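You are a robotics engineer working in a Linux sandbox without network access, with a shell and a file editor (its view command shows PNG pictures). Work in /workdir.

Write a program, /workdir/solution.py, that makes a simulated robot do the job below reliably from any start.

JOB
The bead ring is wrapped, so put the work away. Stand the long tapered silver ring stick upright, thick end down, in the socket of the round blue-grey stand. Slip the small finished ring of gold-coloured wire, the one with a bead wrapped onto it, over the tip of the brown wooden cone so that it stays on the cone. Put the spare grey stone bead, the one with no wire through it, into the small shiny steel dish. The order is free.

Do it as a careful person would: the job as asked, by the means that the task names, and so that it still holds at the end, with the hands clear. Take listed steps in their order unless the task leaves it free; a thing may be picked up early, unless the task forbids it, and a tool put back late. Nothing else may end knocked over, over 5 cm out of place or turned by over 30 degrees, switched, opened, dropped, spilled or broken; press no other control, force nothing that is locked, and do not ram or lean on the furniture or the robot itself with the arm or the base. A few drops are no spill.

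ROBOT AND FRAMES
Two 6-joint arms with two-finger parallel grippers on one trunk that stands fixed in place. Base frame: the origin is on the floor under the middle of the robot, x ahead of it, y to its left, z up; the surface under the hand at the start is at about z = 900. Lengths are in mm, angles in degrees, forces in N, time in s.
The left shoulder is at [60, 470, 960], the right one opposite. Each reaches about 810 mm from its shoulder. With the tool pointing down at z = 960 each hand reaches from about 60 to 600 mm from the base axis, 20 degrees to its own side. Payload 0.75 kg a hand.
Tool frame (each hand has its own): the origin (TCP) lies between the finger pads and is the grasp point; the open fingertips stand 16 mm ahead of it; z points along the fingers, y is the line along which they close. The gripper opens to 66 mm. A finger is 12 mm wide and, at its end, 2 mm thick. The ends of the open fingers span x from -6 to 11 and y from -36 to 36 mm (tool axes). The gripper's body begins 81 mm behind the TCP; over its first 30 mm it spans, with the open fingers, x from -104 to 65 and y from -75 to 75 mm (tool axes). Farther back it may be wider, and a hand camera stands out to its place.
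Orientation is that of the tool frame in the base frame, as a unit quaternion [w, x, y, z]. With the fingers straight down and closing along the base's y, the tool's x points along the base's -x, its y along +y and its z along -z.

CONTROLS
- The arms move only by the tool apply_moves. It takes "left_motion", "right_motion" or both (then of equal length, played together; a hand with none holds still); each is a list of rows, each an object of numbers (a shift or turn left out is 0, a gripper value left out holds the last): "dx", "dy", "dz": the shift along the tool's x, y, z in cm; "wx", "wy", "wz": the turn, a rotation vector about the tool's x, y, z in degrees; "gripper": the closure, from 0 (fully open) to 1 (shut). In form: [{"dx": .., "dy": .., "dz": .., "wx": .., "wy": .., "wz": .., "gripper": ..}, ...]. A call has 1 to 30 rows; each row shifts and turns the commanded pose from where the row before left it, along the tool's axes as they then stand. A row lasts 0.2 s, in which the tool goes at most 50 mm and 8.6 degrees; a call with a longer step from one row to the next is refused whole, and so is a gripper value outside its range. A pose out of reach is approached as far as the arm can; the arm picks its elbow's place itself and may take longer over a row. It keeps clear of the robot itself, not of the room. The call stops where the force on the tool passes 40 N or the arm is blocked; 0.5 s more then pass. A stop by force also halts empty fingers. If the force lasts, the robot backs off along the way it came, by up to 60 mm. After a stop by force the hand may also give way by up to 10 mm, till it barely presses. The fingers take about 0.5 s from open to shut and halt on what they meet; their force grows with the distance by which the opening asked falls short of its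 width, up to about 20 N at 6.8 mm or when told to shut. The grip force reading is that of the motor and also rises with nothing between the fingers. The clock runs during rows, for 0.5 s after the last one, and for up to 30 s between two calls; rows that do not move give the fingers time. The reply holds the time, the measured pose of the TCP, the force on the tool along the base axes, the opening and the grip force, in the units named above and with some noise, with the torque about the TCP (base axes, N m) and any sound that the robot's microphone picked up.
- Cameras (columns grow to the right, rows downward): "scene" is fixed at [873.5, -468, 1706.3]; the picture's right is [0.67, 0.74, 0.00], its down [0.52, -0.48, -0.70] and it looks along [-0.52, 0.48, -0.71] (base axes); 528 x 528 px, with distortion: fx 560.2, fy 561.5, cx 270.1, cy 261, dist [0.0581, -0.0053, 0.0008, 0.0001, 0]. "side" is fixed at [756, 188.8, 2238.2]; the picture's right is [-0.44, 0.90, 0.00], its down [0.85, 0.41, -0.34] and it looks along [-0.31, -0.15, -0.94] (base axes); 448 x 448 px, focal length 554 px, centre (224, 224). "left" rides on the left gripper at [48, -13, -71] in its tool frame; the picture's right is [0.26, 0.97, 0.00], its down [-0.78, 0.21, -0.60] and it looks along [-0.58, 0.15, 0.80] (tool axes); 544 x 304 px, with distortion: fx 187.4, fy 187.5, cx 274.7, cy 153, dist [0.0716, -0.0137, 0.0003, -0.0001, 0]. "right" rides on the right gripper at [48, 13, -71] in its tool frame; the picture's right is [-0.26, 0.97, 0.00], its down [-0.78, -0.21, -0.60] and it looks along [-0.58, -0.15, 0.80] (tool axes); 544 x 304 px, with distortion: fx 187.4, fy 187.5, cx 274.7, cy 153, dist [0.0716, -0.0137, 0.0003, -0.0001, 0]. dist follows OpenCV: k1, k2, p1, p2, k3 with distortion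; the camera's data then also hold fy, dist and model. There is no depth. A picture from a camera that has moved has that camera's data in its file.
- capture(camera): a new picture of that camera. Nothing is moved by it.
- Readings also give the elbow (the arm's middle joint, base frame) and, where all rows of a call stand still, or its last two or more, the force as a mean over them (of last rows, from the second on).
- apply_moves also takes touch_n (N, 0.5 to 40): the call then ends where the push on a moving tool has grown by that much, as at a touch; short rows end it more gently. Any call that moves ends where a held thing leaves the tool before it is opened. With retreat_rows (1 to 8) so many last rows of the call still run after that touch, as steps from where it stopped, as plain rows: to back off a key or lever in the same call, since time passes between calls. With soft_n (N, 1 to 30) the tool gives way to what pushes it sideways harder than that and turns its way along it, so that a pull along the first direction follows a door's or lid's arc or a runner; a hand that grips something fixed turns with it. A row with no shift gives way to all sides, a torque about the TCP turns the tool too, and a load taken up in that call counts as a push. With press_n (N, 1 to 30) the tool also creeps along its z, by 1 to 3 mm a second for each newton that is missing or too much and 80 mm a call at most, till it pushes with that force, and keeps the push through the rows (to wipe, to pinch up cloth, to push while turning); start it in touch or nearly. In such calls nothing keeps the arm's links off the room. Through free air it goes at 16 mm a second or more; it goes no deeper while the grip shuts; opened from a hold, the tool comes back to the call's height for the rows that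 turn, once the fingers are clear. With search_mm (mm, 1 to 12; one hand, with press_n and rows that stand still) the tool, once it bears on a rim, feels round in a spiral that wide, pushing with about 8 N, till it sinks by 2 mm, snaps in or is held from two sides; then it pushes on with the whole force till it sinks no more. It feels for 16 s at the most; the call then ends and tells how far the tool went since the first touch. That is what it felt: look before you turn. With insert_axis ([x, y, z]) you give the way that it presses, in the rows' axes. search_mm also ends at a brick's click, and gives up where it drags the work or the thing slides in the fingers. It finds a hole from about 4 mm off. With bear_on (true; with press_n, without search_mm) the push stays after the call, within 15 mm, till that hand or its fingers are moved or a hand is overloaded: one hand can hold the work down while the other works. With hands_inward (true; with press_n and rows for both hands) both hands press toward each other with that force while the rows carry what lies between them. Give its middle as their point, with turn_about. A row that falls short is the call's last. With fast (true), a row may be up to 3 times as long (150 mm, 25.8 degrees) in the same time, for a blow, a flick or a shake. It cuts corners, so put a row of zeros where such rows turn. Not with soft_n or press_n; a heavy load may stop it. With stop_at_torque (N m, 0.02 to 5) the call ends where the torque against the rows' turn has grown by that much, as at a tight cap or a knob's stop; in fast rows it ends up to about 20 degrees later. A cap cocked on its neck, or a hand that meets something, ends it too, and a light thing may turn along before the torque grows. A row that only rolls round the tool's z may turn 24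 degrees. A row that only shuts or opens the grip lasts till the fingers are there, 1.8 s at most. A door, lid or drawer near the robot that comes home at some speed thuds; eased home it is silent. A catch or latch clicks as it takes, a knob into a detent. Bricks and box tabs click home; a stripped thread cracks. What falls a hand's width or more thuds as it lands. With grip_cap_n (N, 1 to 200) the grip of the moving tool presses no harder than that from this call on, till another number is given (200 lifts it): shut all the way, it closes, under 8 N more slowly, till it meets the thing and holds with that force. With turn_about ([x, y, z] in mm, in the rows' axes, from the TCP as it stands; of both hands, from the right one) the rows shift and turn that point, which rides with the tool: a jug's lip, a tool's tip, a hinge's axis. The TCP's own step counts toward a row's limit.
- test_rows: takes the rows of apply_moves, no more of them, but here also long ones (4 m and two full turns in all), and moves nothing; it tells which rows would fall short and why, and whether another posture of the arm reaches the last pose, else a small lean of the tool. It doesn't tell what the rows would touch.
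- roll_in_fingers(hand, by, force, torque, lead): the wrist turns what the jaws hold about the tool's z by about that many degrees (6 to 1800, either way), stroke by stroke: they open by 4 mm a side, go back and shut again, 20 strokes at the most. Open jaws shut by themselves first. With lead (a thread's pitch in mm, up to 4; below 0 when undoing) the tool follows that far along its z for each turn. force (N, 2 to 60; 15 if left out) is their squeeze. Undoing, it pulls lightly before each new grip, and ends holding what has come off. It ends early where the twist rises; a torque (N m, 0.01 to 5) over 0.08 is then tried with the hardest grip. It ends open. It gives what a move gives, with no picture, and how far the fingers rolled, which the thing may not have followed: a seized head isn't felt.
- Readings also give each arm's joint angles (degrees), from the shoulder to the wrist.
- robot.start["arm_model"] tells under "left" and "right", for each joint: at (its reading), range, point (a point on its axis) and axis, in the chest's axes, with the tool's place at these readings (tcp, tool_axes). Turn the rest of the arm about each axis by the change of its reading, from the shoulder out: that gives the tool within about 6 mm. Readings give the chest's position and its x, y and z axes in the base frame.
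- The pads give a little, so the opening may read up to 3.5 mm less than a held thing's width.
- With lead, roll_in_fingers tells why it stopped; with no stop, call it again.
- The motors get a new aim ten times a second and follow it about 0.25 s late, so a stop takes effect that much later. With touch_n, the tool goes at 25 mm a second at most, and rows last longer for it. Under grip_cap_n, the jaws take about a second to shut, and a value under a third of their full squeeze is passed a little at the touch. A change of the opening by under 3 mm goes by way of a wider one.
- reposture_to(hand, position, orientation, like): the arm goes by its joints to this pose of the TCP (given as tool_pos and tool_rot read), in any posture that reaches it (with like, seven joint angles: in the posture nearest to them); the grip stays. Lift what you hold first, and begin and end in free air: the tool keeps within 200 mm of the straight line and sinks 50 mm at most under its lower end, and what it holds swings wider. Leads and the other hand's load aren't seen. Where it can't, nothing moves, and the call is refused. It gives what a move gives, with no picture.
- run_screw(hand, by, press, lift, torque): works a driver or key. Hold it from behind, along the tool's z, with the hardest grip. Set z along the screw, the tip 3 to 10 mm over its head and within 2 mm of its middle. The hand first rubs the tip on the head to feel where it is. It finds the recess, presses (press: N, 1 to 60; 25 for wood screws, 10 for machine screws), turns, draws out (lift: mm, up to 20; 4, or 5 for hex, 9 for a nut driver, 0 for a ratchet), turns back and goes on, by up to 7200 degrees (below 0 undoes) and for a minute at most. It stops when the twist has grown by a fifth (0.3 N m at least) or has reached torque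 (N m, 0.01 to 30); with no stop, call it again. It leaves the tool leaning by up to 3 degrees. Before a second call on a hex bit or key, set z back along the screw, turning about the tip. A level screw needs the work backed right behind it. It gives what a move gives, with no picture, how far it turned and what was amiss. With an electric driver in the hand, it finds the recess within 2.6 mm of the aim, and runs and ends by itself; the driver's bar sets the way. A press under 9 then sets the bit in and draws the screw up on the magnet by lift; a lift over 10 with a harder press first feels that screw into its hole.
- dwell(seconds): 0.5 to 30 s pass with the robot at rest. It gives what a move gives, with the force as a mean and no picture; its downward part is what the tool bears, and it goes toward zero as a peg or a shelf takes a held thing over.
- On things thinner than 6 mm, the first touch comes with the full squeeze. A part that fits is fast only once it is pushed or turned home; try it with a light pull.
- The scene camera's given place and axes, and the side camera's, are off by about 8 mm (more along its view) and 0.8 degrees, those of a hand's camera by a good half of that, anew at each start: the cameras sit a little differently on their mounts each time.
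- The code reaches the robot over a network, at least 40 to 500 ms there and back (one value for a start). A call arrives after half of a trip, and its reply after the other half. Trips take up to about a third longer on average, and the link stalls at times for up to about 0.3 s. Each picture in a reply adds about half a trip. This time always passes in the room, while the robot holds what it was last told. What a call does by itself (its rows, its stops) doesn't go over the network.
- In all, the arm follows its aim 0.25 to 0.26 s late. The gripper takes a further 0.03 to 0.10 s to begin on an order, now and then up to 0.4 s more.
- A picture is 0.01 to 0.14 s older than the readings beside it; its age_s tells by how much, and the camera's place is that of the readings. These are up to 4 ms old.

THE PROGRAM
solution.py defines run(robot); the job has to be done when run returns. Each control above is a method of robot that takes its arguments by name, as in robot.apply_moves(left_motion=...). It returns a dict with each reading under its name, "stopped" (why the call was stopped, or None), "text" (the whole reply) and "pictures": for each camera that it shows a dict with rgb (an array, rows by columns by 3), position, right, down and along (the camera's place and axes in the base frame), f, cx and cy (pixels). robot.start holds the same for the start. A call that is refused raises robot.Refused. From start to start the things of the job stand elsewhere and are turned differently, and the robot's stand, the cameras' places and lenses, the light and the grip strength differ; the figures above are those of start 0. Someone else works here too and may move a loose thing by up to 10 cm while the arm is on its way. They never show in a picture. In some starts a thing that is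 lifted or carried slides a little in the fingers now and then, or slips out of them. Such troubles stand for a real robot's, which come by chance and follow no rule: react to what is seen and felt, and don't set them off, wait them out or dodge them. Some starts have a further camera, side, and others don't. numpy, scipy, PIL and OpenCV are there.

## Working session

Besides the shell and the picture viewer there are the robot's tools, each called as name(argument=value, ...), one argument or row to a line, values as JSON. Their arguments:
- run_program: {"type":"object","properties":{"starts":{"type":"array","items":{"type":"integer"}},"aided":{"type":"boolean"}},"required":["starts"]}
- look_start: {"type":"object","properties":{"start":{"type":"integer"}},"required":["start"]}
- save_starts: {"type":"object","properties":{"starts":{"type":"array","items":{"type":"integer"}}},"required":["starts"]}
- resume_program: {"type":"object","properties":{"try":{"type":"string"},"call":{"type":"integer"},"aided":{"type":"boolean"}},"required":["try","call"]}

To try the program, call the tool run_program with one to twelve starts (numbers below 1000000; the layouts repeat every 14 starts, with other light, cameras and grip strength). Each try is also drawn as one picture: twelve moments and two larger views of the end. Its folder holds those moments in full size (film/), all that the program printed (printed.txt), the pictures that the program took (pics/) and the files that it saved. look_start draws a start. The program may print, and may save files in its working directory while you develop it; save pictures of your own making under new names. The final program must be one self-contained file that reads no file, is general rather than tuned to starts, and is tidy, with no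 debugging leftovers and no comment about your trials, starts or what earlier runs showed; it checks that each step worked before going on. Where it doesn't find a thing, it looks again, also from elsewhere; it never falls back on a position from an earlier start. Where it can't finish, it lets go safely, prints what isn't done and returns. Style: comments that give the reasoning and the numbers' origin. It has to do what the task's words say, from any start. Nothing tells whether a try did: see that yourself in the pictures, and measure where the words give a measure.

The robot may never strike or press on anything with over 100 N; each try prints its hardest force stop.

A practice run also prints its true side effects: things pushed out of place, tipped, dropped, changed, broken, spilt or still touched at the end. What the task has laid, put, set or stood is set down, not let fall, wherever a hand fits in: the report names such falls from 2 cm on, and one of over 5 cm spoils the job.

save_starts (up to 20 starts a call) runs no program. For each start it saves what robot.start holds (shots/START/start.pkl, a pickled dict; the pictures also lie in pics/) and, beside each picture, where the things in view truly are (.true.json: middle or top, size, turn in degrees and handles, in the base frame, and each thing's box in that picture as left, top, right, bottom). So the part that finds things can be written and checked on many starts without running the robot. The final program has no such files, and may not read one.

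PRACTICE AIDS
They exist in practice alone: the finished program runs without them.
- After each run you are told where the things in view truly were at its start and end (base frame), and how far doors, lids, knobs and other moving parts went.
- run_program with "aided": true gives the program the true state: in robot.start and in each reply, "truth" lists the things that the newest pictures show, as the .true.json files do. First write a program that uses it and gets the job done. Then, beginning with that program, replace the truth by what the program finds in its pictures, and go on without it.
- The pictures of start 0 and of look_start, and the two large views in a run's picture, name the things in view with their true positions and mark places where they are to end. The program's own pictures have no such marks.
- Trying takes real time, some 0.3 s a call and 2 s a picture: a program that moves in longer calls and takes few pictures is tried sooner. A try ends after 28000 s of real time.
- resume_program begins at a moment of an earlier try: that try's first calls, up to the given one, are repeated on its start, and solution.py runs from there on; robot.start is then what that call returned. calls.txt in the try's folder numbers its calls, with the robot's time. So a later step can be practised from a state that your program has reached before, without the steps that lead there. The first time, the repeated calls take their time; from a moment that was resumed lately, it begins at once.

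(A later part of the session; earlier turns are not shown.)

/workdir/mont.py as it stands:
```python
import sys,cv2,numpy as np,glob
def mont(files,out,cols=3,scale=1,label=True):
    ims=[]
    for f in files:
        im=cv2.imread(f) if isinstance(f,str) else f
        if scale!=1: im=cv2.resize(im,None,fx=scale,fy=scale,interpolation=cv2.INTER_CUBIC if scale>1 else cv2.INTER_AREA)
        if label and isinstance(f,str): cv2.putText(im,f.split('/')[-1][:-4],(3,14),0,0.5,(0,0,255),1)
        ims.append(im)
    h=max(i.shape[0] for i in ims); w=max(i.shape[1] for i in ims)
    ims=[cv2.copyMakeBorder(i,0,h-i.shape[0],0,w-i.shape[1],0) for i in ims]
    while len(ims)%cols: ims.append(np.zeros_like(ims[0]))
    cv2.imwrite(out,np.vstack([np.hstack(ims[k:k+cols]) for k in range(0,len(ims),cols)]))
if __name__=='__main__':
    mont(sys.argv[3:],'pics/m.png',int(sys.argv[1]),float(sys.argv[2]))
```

View /workdir/pics/m_200001.png

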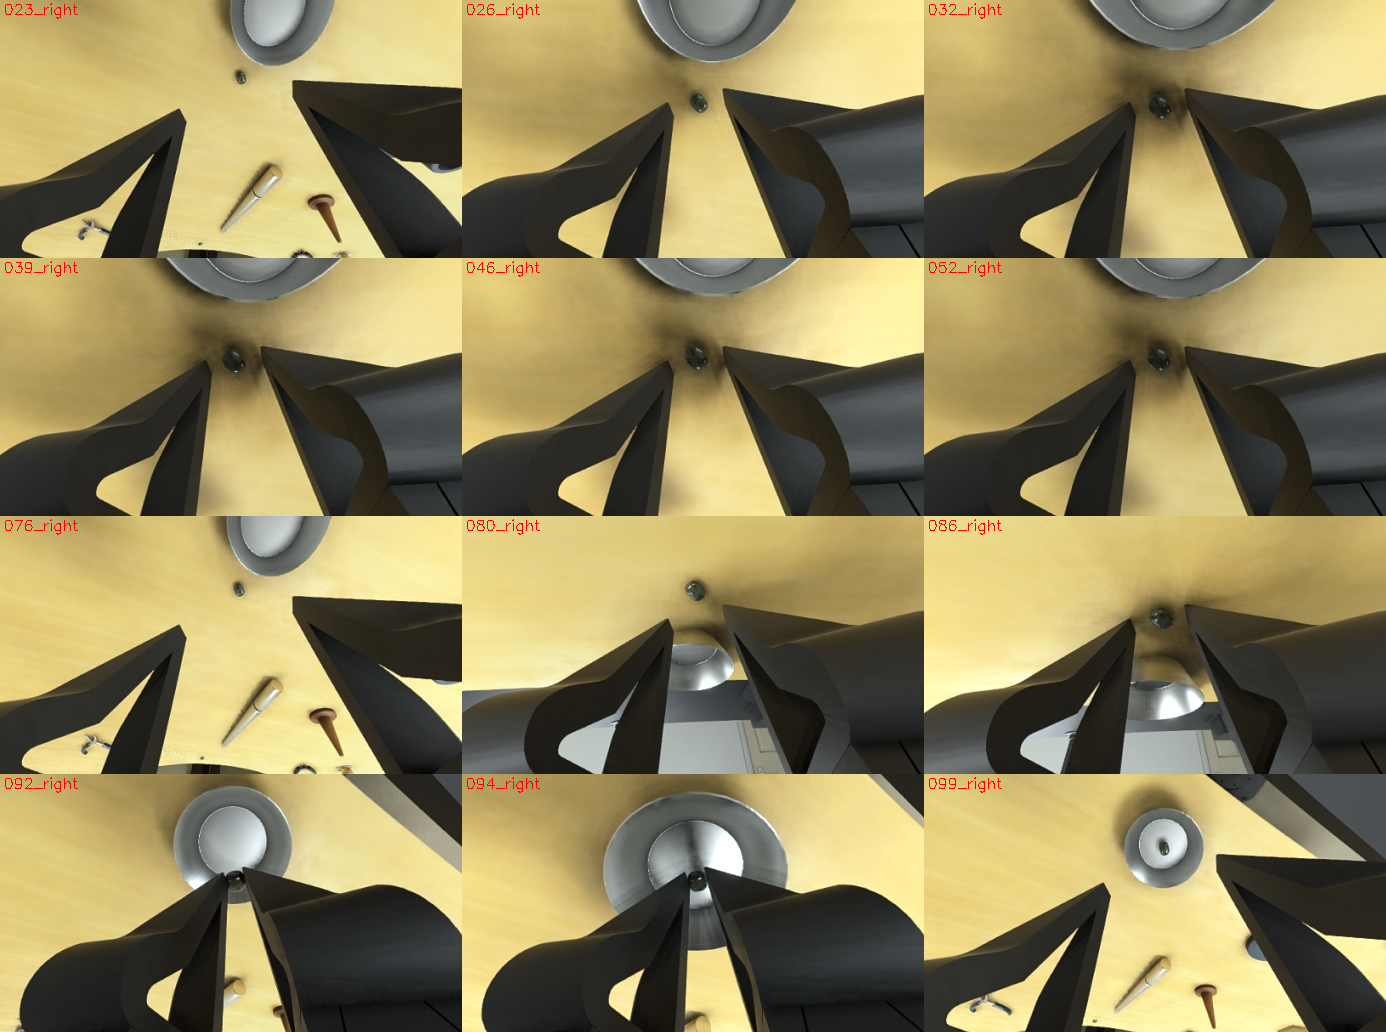

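run_program(
  starts=[200012,200013,200014,200015,200016,200017,200018,200019,200020,200021,200022,200023],
  aided=false,
)

```text
start 200012: the program ran to its end; ended at 322 s after 120 calls; force stops 0; side effects: none; picture: runs/030_start200012/film.png
truly, at the start (base frame, mm): stone bead middle [270.0, -311.0, 903.0], turned -52.0 degrees; weighing dish middle [427.0, -350.0, 915.0], turned 38.0 degrees; wrapped bead ring middle [268.0, 71.0, 904.0], turned -129.0 degrees; ring cone middle [470.0, 54.0, 939.0], turned -41.0 degrees; ring stick middle [645.0, -211.0, 910.0], turned -90.0 degrees; ring stick stand socket top [360.0, -70.0, 912.0], turned -90.0 degrees; ring stick stand middle [360.0, -70.0, 930.0], turned -90.0 degrees; rawhide mallet middle [563.0, 541.0, 919.0], turned 86.0 degrees; steel bench block middle [630.0, 350.0, 909.0], turned -82.0 degrees
truly, at the end (base frame, mm): stone bead middle [429.0, -348.0, 907.0], turned 19.0 degrees; weighing dish middle [427.0, -350.0, 915.0], turned 38.0 degrees; wrapped bead ring middle [468.0, 56.0, 942.0], turned 132.0 degrees; ring cone middle [470.0, 54.0, 939.0], turned -41.0 degrees; ring stick middle [360.0, -69.0, 1057.0], turned -44.0 degrees; ring stick stand socket top [360.0, -70.0, 912.0], turned -90.0 degrees; rawhide mallet middle [563.0, 541.0, 919.0], turned 86.0 degrees; steel bench block middle [630.0, 350.0, 909.0], turned -82.0 degrees
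truly, parts that move: wire nippers handle turns from 20 (shut) to 0 (open) degrees: 20 at the start, 20 to 20 on the way, 20 at the end

start 200013: the program ran to its end; ended at 287 s after 118 calls; force stops 0; side effects: none; picture: runs/030_start200013/film.png
truly, at the start (base frame, mm): stone bead middle [438.0, -281.0, 903.0], turned 134.0 degrees; weighing dish middle [309.0, -332.0, 915.0], turned 85.0 degrees; wrapped bead ring middle [339.0, 165.0, 904.0], turned 166.0 degrees; ring cone middle [467.0, 85.0, 939.0], turned 80.0 degrees; ring stick middle [645.0, -161.0, 910.0], turned -90.0 degrees; ring stick stand socket top [360.0, -20.0, 912.0], turned -90.0 degrees; ring stick stand middle [360.0, -20.0, 930.0], turned -90.0 degrees
truly, at the end (base frame, mm): stone bead middle [306.0, -335.0, 907.0], turned -154.0 degrees; weighing dish middle [309.0, -332.0, 915.0], turned 85.0 degrees; wrapped bead ring middle [465.0, 87.0, 942.0], turned 139.0 degrees; ring cone middle [467.0, 85.0, 939.0], turned 80.0 degrees; ring stick middle [360.0, -20.0, 1057.0], turned -42.0 degrees; ring stick stand socket top [360.0, -20.0, 912.0], turned -90.0 degrees; rawhide mallet middle [563.0, 591.0, 919.0], turned 86.0 degrees; steel bench block middle [630.0, 400.0, 909.0], turned -82.0 degrees
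truly, parts that move: wire nippers handle turns from 20 (shut) to 0 (open) degrees: 20 at the start, 20 to 20 on the way, 20 at the end; measuring drawer slides from 0 (shut) to 340 (open) mm: 0 at the start, 0 to 0 on the way, 0 at the end

start 200014: the program ran to its end; ended at 342 s after 127 calls; force stops 0; side effects: none; picture: runs/030_start200014/film.png
truly, at the start (base frame, mm): stone bead middle [360.0, -69.0, 903.0], turned -169.0 degrees; weighing dish middle [460.0, -332.0, 915.0], turned -102.0 degrees; wrapped bead ring middle [245.0, 267.0, 904.0], turned 84.0 degrees; ring cone middle [465.0, 120.0, 939.0], turned -98.0 degrees; ring stick middle [645.0, -61.0, 910.0], turned -90.0 degrees; ring stick stand socket top [360.0, 80.0, 912.0], turned -90.0 degrees; ring stick stand middle [360.0, 80.0, 930.0], turned -90.0 degrees; wire tail middle [221.0, 279.0, 901.0], turned 85.0 degrees
truly, at the end (base frame, mm): stone bead middle [459.0, -334.0, 907.0], turned -159.0 degrees; weighing dish middle [460.0, -332.0, 915.0], turned -102.0 degrees; wrapped bead ring middle [462.0, 122.0, 942.0], turned 142.0 degrees; ring cone middle [465.0, 120.0, 939.0], turned -98.0 degrees; ring stick middle [360.0, 80.0, 1057.0], turned -36.0 degrees; ring stick stand socket top [360.0, 80.0, 912.0], turned -90.0 degrees; measuring drawer middle [456.0, -595.0, 767.0], slid to 0.0 (shut 0.0, open 340.0)
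truly, parts that move: measuring drawer slides from 0 (shut) to 340 (open) mm: 0 at the start, 0 to 0 on the way, 0 at the end; wire nippers handle turns from 20 (shut) to 0 (open) degrees: 20 at the start, 20 to 20 on the way, 20 at the end; chain-nose pliers handle turns from 34 (shut) to 0 (open) degrees: 34 at the start, 34 to 34 on the way, 34 at the end

start 200015: the program ran to its end; ended at 340 s after 129 calls; force stops 0; side effects: none; picture: runs/030_start200015/film.png
truly, at the start (base frame, mm): stone bead middle [374.0, -233.0, 903.0], turned -137.0 degrees; weighing dish middle [305.0, -228.0, 915.0], turned -8.0 degrees; wrapped bead ring middle [262.0, 201.0, 904.0], turned 58.0 degrees; ring cone middle [481.0, 54.0, 939.0], turned 80.0 degrees; ring stick middle [645.0, -111.0, 910.0], turned -90.0 degrees; ring stick stand socket top [360.0, 30.0, 912.0], turned -90.0 degrees; ring stick stand middle [360.0, 30.0, 930.0], turned -90.0 degrees
truly, at the end (base frame, mm): stone bead middle [304.0, -227.0, 907.0], turned -109.0 degrees; weighing dish middle [305.0, -228.0, 915.0], turned -8.0 degrees; wrapped bead ring middle [457.0, 8.0, 943.0], turned 135.0 degrees; ring cone middle [460.0, 5.0, 939.0], turned 82.0 degrees; ring stick middle [360.0, 30.0, 1057.0], turned -40.0 degrees; ring stick stand socket top [360.0, 30.0, 912.0], turned -90.0 degrees; steel bench block middle [630.0, 450.0, 909.0], turned -82.0 degrees; rawhide mallet middle [563.0, 641.0, 919.0], turned 86.0 degrees; measuring drawer middle [456.0, -645.0, 767.0], slid to 0.0 (shut 0.0, open 340.0)
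truly, parts that move: measuring drawer slides from 0 (shut) to 340 (open) mm: 0 at the start, 0 to 0 on the way, 0 at the end; wire nippers handle turns from 20 (shut) to 0 (open) degrees: 20 at the start, 20 to 20 on the way, 20 at the end

start 200016: the program ran to its end; ended at 356 s after 138 calls; force stops 0; side effects: none; picture: runs/030_start200016/film.png
truly, at the start (base frame, mm): stone bead middle [372.0, -311.0, 903.0], turned 133.0 degrees; weighing dish middle [458.0, -371.0, 915.0], turned -45.0 degrees; wrapped bead ring middle [300.0, 126.0, 904.0], turned 131.0 degrees; ring cone middle [423.0, 220.0, 939.0], turned -25.0 degrees; ring stick middle [645.0, -161.0, 910.0], turned -90.0 degrees; ring stick stand socket top [360.0, -20.0, 912.0], turned -90.0 degrees; ring stick stand middle [360.0, -20.0, 930.0], turned -90.0 degrees; rawhide mallet middle [563.0, 591.0, 919.0], turned 86.0 degrees; steel bench block middle [630.0, 400.0, 909.0], turned -82.0 degrees; rings drawer middle [458.0, 495.0, 767.0], slid to 0.0 (shut 0.0, open 340.0)
truly, at the end (base frame, mm): stone bead middle [458.0, -369.0, 907.0], turned -167.0 degrees; weighing dish middle [458.0, -371.0, 915.0], turned -45.0 degrees; wrapped bead ring middle [410.0, 310.0, 943.0], turned 158.0 degrees; ring cone middle [413.0, 309.0, 939.0], turned -34.0 degrees; ring stick middle [360.0, -20.0, 1057.0], turned -41.0 degrees; ring stick stand socket top [360.0, -20.0, 912.0], turned -90.0 degrees; rawhide mallet middle [563.0, 591.0, 919.0], turned 86.0 degrees; steel bench block middle [630.0, 400.0, 909.0], turned -82.0 degrees
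truly, parts that move: rings drawer slides from 0 (shut) to 340 (open) mm: 0 at the start, 0 to 0 on the way, 0 at the end; green ring box lid turns from 0 (shut) to 95 (open) degrees: -0 at the start, -0 to -0 on the way, -0 at the end; wire nippers handle turns from 20 (shut) to 0 (open) degrees: 20 at the start, 20 to 20 on the way, 20 at the end; chain-nose pliers handle turns from 34 (shut) to 0 (open) degrees: 34 at the start, 34 to 34 on the way, 34 at the end

start 200017: the program ran to its end; ended at 309 s after 115 calls; force stops 0; side effects: none; picture: runs/030_start200017/film.png
truly, at the start (base frame, mm): stone bead middle [285.0, -99.0, 903.0], turned -45.0 degrees; weighing dish middle [329.0, -239.0, 915.0], turned 71.0 degrees; wrapped bead ring middle [282.0, 14.0, 904.0], turned -162.0 degrees; ring cone middle [416.0, 153.0, 939.0], turned -112.0 degrees; ring stick middle [645.0, -111.0, 910.0], turned -90.0 degrees; ring stick stand socket top [360.0, 30.0, 912.0], turned -90.0 degrees; ring stick stand middle [360.0, 30.0, 930.0], turned -90.0 degrees
truly, at the end (base frame, mm): stone bead middle [330.0, -240.0, 907.0], turned 40.0 degrees; weighing dish middle [329.0, -239.0, 915.0], turned 71.0 degrees; wrapped bead ring middle [413.0, 156.0, 942.0], turned 132.0 degrees; ring cone middle [416.0, 153.0, 939.0], turned -112.0 degrees; ring stick middle [360.0, 30.0, 1057.0], turned -39.0 degrees; ring stick stand socket top [360.0, 30.0, 912.0], turned -90.0 degrees; wire tail middle [388.0, 145.0, 937.0], turned 131.0 degrees; steel bench block middle [630.0, 450.0, 909.0], turned -82.0 degrees; measuring drawer middle [456.0, -645.0, 767.0], slid to 0.0 (shut 0.0, open 340.0)
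truly, parts that move: measuring drawer slides from 0 (shut) to 340 (open) mm: 0 at the start, 0 to 0 on the way, 0 at the end; wire nippers handle turns from 20 (shut) to 0 (open) degrees: 20 at the start, 20 to 20 on the way, 20 at the end

start 200018: the program ran to its end; ended at 342 s after 115 calls; force stops 0; side effects: none; picture: runs/030_start200018/film.png
truly, at the start (base frame, mm): stone bead middle [255.0, -116.0, 903.0], turned -6.0 degrees; weighing dish middle [457.0, -153.0, 915.0], turned 130.0 degrees; wrapped bead ring middle [317.0, 301.0, 904.0], turned -1.0 degrees; ring cone middle [420.0, 323.0, 939.0], turned -112.0 degrees; ring stick middle [645.0, 39.0, 910.0], turned -90.0 degrees; ring stick stand socket top [360.0, 180.0, 912.0], turned -90.0 degrees; ring stick stand middle [360.0, 180.0, 930.0], turned -90.0 degrees
truly, at the end (base frame, mm): stone bead middle [457.0, -151.0, 907.0], turned 36.0 degrees; weighing dish middle [457.0, -153.0, 915.0], turned 130.0 degrees; wrapped bead ring middle [417.0, 324.0, 942.0], turned 164.0 degrees; ring cone middle [420.0, 323.0, 939.0], turned -112.0 degrees; ring stick middle [360.0, 180.0, 1057.0], turned -141.0 degrees; ring stick stand socket top [360.0, 180.0, 912.0], turned -90.0 degrees; ring stick stand middle [360.0, 180.0, 930.0], turned -90.0 degrees; measuring drawer middle [456.0, -495.0, 767.0], slid to 0.0 (shut 0.0, open 340.0); steel bench block middle [630.0, 600.0, 909.0], turned -82.0 degrees; bench brush middle [641.0, -512.0, 907.0], turned 5.0 degrees
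truly, parts that move: measuring drawer slides from 0 (shut) to 340 (open) mm: 0 at the start, 0 to 0 on the way, 0 at the end; chain-nose pliers handle turns from 34 (shut) to 0 (open) degrees: 34 at the start, 34 to 34 on the way, 34 at the end; wire nippers handle turns from 20 (shut) to 0 (open) degrees: 20 at the start, 20 to 20 on the way, 20 at the end

start 200019: the program ran to its end; ended at 294 s after 115 calls; force stops 0; side effects: none; picture: runs/030_start200019/film.png
truly, at the start (base frame, mm): stone bead middle [285.0, -406.0, 903.0], turned -43.0 degrees; weighing dish middle [469.0, -376.0, 915.0], turned -32.0 degrees; wrapped bead ring middle [369.0, 69.0, 904.0], turned -59.0 degrees; ring cone middle [436.0, 23.0, 939.0], turned -107.0 degrees; ring stick middle [645.0, -211.0, 910.0], turned -90.0 degrees; ring stick stand socket top [360.0, -70.0, 912.0], turned -90.0 degrees; ring stick stand middle [360.0, -70.0, 930.0], turned -90.0 degrees; rawhide mallet middle [563.0, 541.0, 919.0], turned 86.0 degrees; steel bench block middle [630.0, 350.0, 909.0], turned -82.0 degrees
truly, at the end (base frame, mm): stone bead middle [471.0, -375.0, 907.0], turned 13.0 degrees; weighing dish middle [469.0, -376.0, 915.0], turned -32.0 degrees; wrapped bead ring middle [437.0, 20.0, 942.0], turned -52.0 degrees; ring cone middle [435.0, 22.0, 939.0], turned -107.0 degrees; ring stick middle [360.0, -70.0, 1057.0], turned -45.0 degrees; ring stick stand socket top [360.0, -70.0, 912.0], turned -90.0 degrees; rawhide mallet middle [563.0, 541.0, 919.0], turned 86.0 degrees; steel bench block middle [630.0, 350.0, 909.0], turned -82.0 degrees
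truly, parts that move: measuring drawer slides from 0 (shut) to 340 (open) mm: 0 at the start, 0 to 0 on the way, 0 at the end; chain-nose pliers handle turns from 34 (shut) to 0 (open) degrees: 34 at the start, 34 to 34 on the way, 34 at the end; wire nippers handle turns from 20 (shut) to 0 (open) degrees: 20 at the start, 20 to 20 on the way, 20 at the end

start 200020: the program ran to its end; ended at 307 s after 115 calls; force stops 0; side effects: none; picture: runs/030_start200020/film.png
truly, at the start (base frame, mm): stone bead middle [466.0, -262.0, 903.0], turned 144.0 degrees; weighing dish middle [417.0, -363.0, 915.0], turned 9.0 degrees; wrapped bead ring middle [304.0, 69.0, 904.0], turned 20.0 degrees; ring cone middle [471.0, 121.0, 939.0], turned 177.0 degrees; ring stick middle [645.0, -161.0, 910.0], turned -90.0 degrees; ring stick stand socket top [360.0, -20.0, 912.0], turned -90.0 degrees; rawhide mallet middle [563.0, 591.0, 919.0], turned 86.0 degrees; ring stick stand middle [360.0, -20.0, 930.0], turned -90.0 degrees; steel bench block middle [630.0, 400.0, 909.0], turned -82.0 degrees; green ring box lid middle [720.0, 540.0, 932.0], turned to -0.0 degrees (shut 0.0, open 95.0); ring box middle [720.0, 540.0, 912.0], turned -90.0 degrees
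truly, at the end (base frame, mm): stone bead middle [415.0, -364.0, 907.0], turned -164.0 degrees; weighing dish middle [417.0, -363.0, 915.0], turned 9.0 degrees; wrapped bead ring middle [468.0, 123.0, 942.0], turned 139.0 degrees; ring cone middle [471.0, 121.0, 939.0], turned 176.0 degrees; ring stick middle [360.0, -20.0, 1057.0], turned -39.0 degrees; ring stick stand socket top [360.0, -20.0, 912.0], turned -90.0 degrees; rawhide mallet middle [563.0, 591.0, 919.0], turned 86.0 degrees; steel bench block middle [630.0, 400.0, 909.0], turned -82.0 degrees
truly, parts that move: green ring box lid turns from 0 (shut) to 95 (open) degrees: -0 at the start, -0 to -0 on the way, -0 at the end; wire nippers handle turns from 20 (shut) to 0 (open) degrees: 20 at the start, 20 to 20 on the way, 20 at the end; measuring drawer slides from 0 (shut) to 340 (open) mm: 0 at the start, 0 to 0 on the way, 0 at the end; finishing drawer slides from 0 (shut) to 340 (open) mm: 0 at the start, 0 to 0 on the way, 0 at the end

start 200021: the program ran to its end; ended at 293 s after 114 calls; force stops 0; side effects: none; picture: runs/030_start200021/film.png
truly, at the start (base frame, mm): stone bead middle [388.0, -265.0, 903.0], turned 177.0 degrees; weighing dish middle [457.0, -388.0, 915.0], turned -176.0 degrees; wrapped bead ring middle [273.0, 142.0, 904.0], turned 138.0 degrees; ring cone middle [438.0, 170.0, 939.0], turned -166.0 degrees; ring stick middle [645.0, -211.0, 910.0], turned -90.0 degrees; ring stick stand socket top [360.0, -70.0, 912.0], turned -90.0 degrees; wire tail middle [249.0, 130.0, 903.0], turned 139.0 degrees; ring stick stand middle [360.0, -70.0, 930.0], turned -90.0 degrees
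truly, at the end (base frame, mm): stone bead middle [456.0, -388.0, 907.0], turned -169.0 degrees; weighing dish middle [457.0, -388.0, 915.0], turned -176.0 degrees; wrapped bead ring middle [435.0, 172.0, 942.0], turned 141.0 degrees; ring cone middle [438.0, 170.0, 939.0], turned -166.0 degrees; ring stick middle [360.0, -70.0, 1057.0], turned -43.0 degrees; ring stick stand socket top [360.0, -70.0, 912.0], turned -90.0 degrees; rawhide mallet middle [563.0, 541.0, 919.0], turned 86.0 degrees; steel bench block middle [630.0, 350.0, 909.0], turned -82.0 degrees
truly, parts that move: rings drawer slides from 0 (shut) to 340 (open) mm: 0 at the start, 0 to 0 on the way, 0 at the end; green ring box lid turns from 0 (shut) to 95 (open) degrees: -0 at the start, -0 to -0 on the way, -0 at the end; wire nippers handle turns from 20 (shut) to 0 (open) degrees: 20 at the start, 20 to 20 on the way, 20 at the end; chain-nose pliers handle turns from 34 (shut) to 0 (open) degrees: 34 at the start, 34 to 34 on the way, 34 at the end

start 200022: the program ran to its end; ended at 336 s after 113 calls; force stops 0; side effects: none; picture: runs/030_start200022/film.png
truly, at the start (base frame, mm): stone bead middle [428.0, -210.0, 903.0], turned 123.0 degrees; weighing dish middle [300.0, -263.0, 915.0], turned -173.0 degrees; wrapped bead ring middle [369.0, 254.0, 904.0], turned -116.0 degrees; ring cone middle [438.0, 187.0, 939.0], turned 106.0 degrees; ring stick middle [645.0, -111.0, 910.0], turned -90.0 degrees; ring stick stand socket top [360.0, 30.0, 912.0], turned -90.0 degrees; ring stick stand middle [360.0, 30.0, 930.0], turned -90.0 degrees
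truly, at the end (base frame, mm): stone bead middle [299.0, -262.0, 907.0], turned -139.0 degrees; weighing dish middle [300.0, -263.0, 915.0], turned -173.0 degrees; wrapped bead ring middle [436.0, 189.0, 943.0], turned 133.0 degrees; ring cone middle [438.0, 187.0, 939.0], turned 106.0 degrees; ring stick middle [360.0, 30.0, 1057.0], turned -39.0 degrees; ring stick stand socket top [360.0, 30.0, 912.0], turned -90.0 degrees; wire tail middle [411.0, 179.0, 937.0], turned 133.0 degrees; steel bench block middle [630.0, 450.0, 909.0], turned -82.0 degrees; rawhide mallet middle [563.0, 641.0, 919.0], turned 86.0 degrees; measuring drawer middle [456.0, -645.0, 767.0], slid to 0.0 (shut 0.0, open 340.0)
truly, parts that move: measuring drawer slides from 0 (shut) to 340 (open) mm: 0 at the start, 0 to 0 on the way, 0 at the end; wire nippers handle turns from 20 (shut) to 0 (open) degrees: 20 at the start, 20 to 20 on the way, 20 at the end; rings drawer slides from 0 (shut) to 340 (open) mm: 0 at the start, 0 to 0 on the way, 0 at the end

start 200023: the program ran to its end; ended at 363 s after 141 calls; force stops 0; side effects: none; picture: runs/030_start200023/film.png
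truly, at the start (base frame, mm): stone bead middle [304.0, -139.0, 903.0], turned -79.0 degrees; weighing dish middle [347.0, -366.0, 915.0], turned 91.0 degrees; wrapped bead ring middle [302.0, 119.0, 904.0], turned 74.0 degrees; ring cone middle [424.0, 191.0, 939.0], turned 7.0 degrees; ring stick middle [645.0, -161.0, 910.0], turned -90.0 degrees; ring stick stand socket top [360.0, -20.0, 912.0], turned -90.0 degrees; wire tail middle [280.0, 134.0, 903.0], turned 75.0 degrees; ring stick stand middle [360.0, -20.0, 930.0], turned -90.0 degrees
truly, at the end (base frame, mm): stone bead middle [347.0, -366.0, 907.0], turned -161.0 degrees; weighing dish middle [347.0, -366.0, 915.0], turned 91.0 degrees; wrapped bead ring middle [421.0, 193.0, 942.0], turned 145.0 degrees; ring cone middle [424.0, 191.0, 939.0], turned 7.0 degrees; ring stick middle [360.0, -20.0, 1057.0], turned -40.0 degrees; ring stick stand socket top [360.0, -20.0, 912.0], turned -90.0 degrees; rawhide mallet middle [563.0, 591.0, 919.0], turned 86.0 degrees; steel bench block middle [630.0, 400.0, 909.0], turned -82.0 degrees
truly, parts that move: rings drawer slides from 0 (shut) to 340 (open) mm: 0 at the start, 0 to 0 on the way, 0 at the end; wire nippers handle turns from 20 (shut) to 0 (open) degrees: 20 at the start, 20 to 20 on the way, 20 at the end
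Trouble: the right arm stopped: stopped in row 11 (right hand): the held thing left the tool; the commanded pose is now the measured one
```

```bash
cd /workdir; R=runs/030_start200023; cat $R/printed.txt; ls $R/pics/*.png | sed 's/.*\///' | tr '\n' ' '; echo; head -75 $R/calls.txt | tr '\n' ';'; F=$(ls $R/pics/*_right.png | sed -n 5,19p); python3 mont.py 3 0.8 $F; cp pics/m.png pics/m_200023.png
```

```text
Trouble: the right arm stopped: stopped in row 11 (right hand): the held thing left the tool; the commanded pose is now the measured one
000_left.png 000_right.png 000_scene.png 000_side.png 004_left.png 007_left.png 012_right.png 015_right.png 018_right.png 021_right.png 024_right.png 029_right.png 039_right.png 043_left.png 045_left.png 049_right.png 052_right.png 054_right.png 057_right.png 059_right.png 062_right.png 067_right.png 072_right.png 074_right.png 079_right.png 082_left.png 085_left.png 087_left.png 094_left.png 098_left.png 100_left.png 103_left.png 106_left.png 110_left.png 114_right.png 116_right.png 119_right.png 124_right.png 132_right.png 135_right.png 139_right.png 146_left.png 148_left.png 152_left.png 154_left.png 159_left.png 162_left.png 164_left.png 172_left.png 
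1 4.5 s apply_moves;2 8.8 s apply_moves;3 8.9 s capture;4 16.8 s apply_moves;5 16.9 s capture;6 23.6 s apply_moves;7 29.2 s apply_moves;8 29.3 s capture;9 40.3 s apply_moves;10 40.5 s capture;11 50.5 s apply_moves;12 50.7 s capture;13 55.8 s apply_moves;14 56.1 s capture;15 63.6 s apply_moves;16 63.8 s capture;17 66.6 s apply_moves;18 69.2 s apply_moves;19 71.1 s apply_moves;20 71.3 s capture;21 74.7 s apply_moves;22 77.2 s apply_moves;23 80.2 s apply_moves;24 82.1 s apply_moves;25 84.5 s apply_moves;26 89.9 s apply_moves;27 90.0 s capture;28 93.4 s apply_moves;29 97.7 s apply_moves;30 98.0 s capture;31 102.6 s apply_moves;32 102.8 s capture;33 108.6 s apply_moves;34 114.0 s apply_moves;35 114.1 s capture;36 118.6 s apply_moves;37 118.8 s capture;38 123.8 s apply_moves;39 123.9 s capture;40 127.6 s apply_moves;41 127.7 s capture;42 132.0 s apply_moves;43 132.2 s capture;44 137.3 s apply_moves;45 137.5 s capture;46 140.8 s apply_moves;47 143.5 s apply_moves;48 145.3 s apply_moves;49 145.5 s capture;50 149.9 s apply_moves;51 152.3 s apply_moves;52 156.3 s apply_moves;53 156.5 s capture;54 159.8 s apply_moves;55 160.0 s capture;56 161.8 s apply_moves;57 164.2 s apply_moves;58 166.9 s apply_moves;59 167.0 s capture;60 170.6 s apply_moves;61 175.2 s apply_moves;62 175.4 s capture;63 179.2 s apply_moves;64 179.3 s capture;65 184.4 s apply_moves;66 184.5 s capture;67 188.1 s apply_moves;68 190.2 s apply_moves;69 192.3 s apply_moves;70 195.0 s apply_moves;71 196.8 s apply_moves;72 197.0 s capture;73 200.0 s apply_moves;74 202.5 s apply_moves;75 202.7 s capture;
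```

View /workdir/pics/m_200023.png

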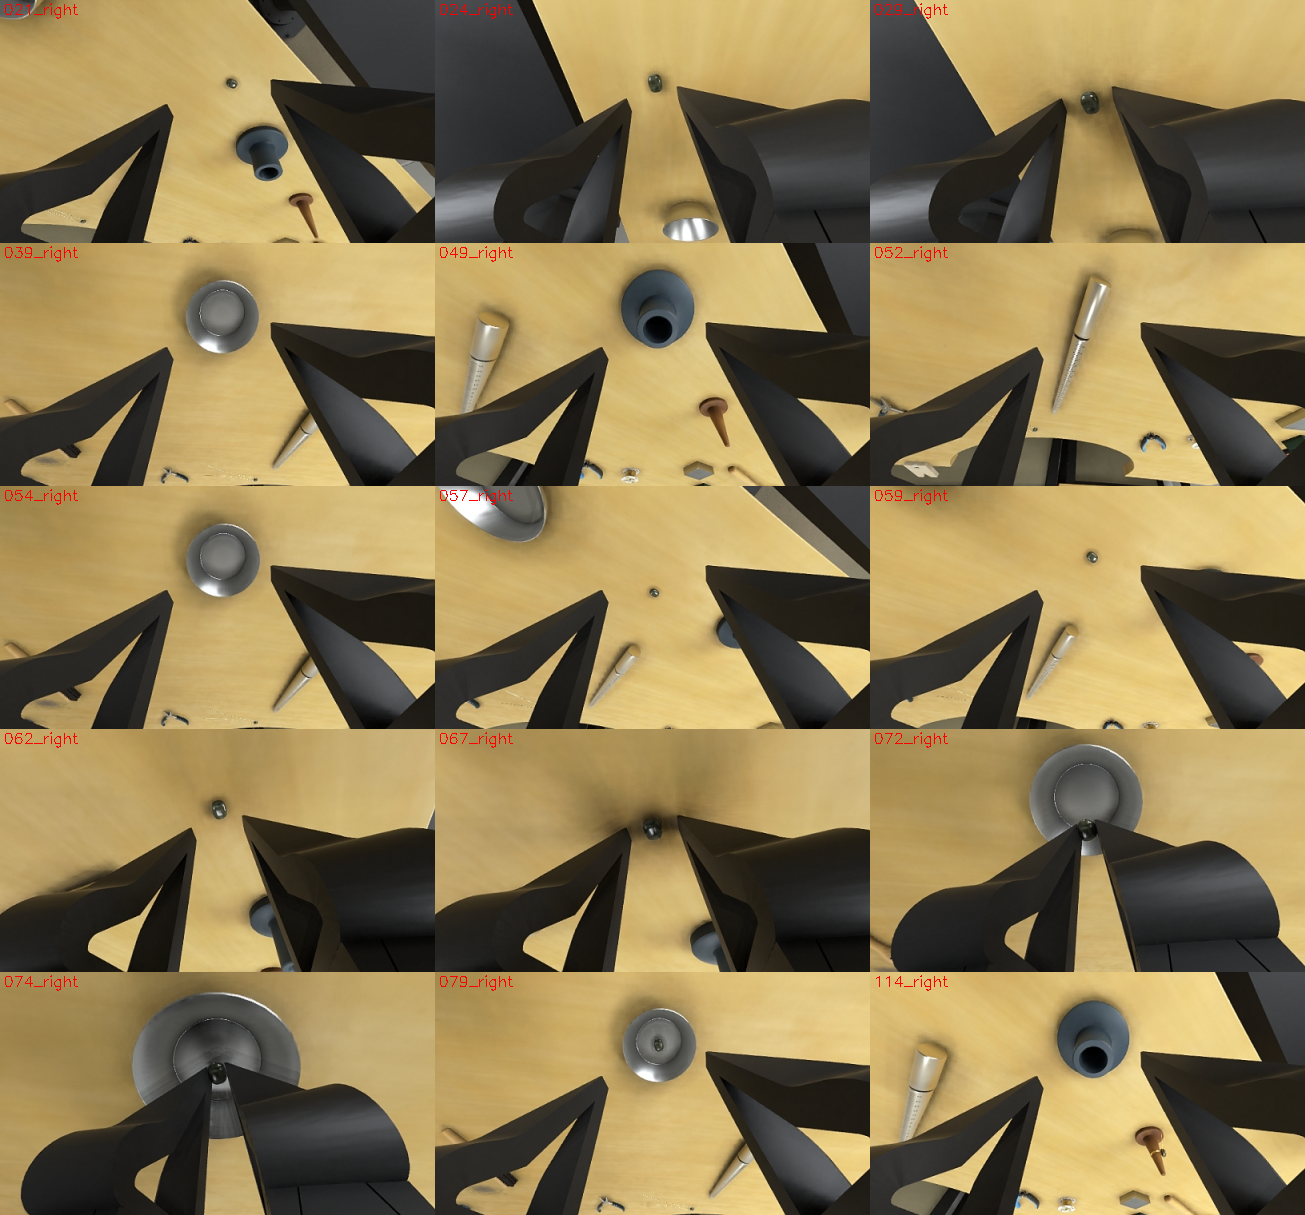

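```bash
cd /workdir; cmp solution.py runs/030_start200023/solution.py && cmp solution.py runs/029_start200000/solution.py && echo same; grep -nE "open\(|pickle|truth|imwrite|import |print\(" solution.py; cat runs/029_*/printed.txt runs/030_*/printed.txt
```

```text
same
11:import cv2
12:import numpy as np
13:from scipy.ndimage import maximum_filter1d
14:from scipy.spatial.transform import Rotation
1448:        print('Trouble:', why)
1491:            print('Not done, or not seen to be:', job)
Trouble: the fingers do not come to the bead
Trouble: the right arm stopped: stopped in row 11 (right hand): the held thing left the tool; the commanded pose is now the measured one
```

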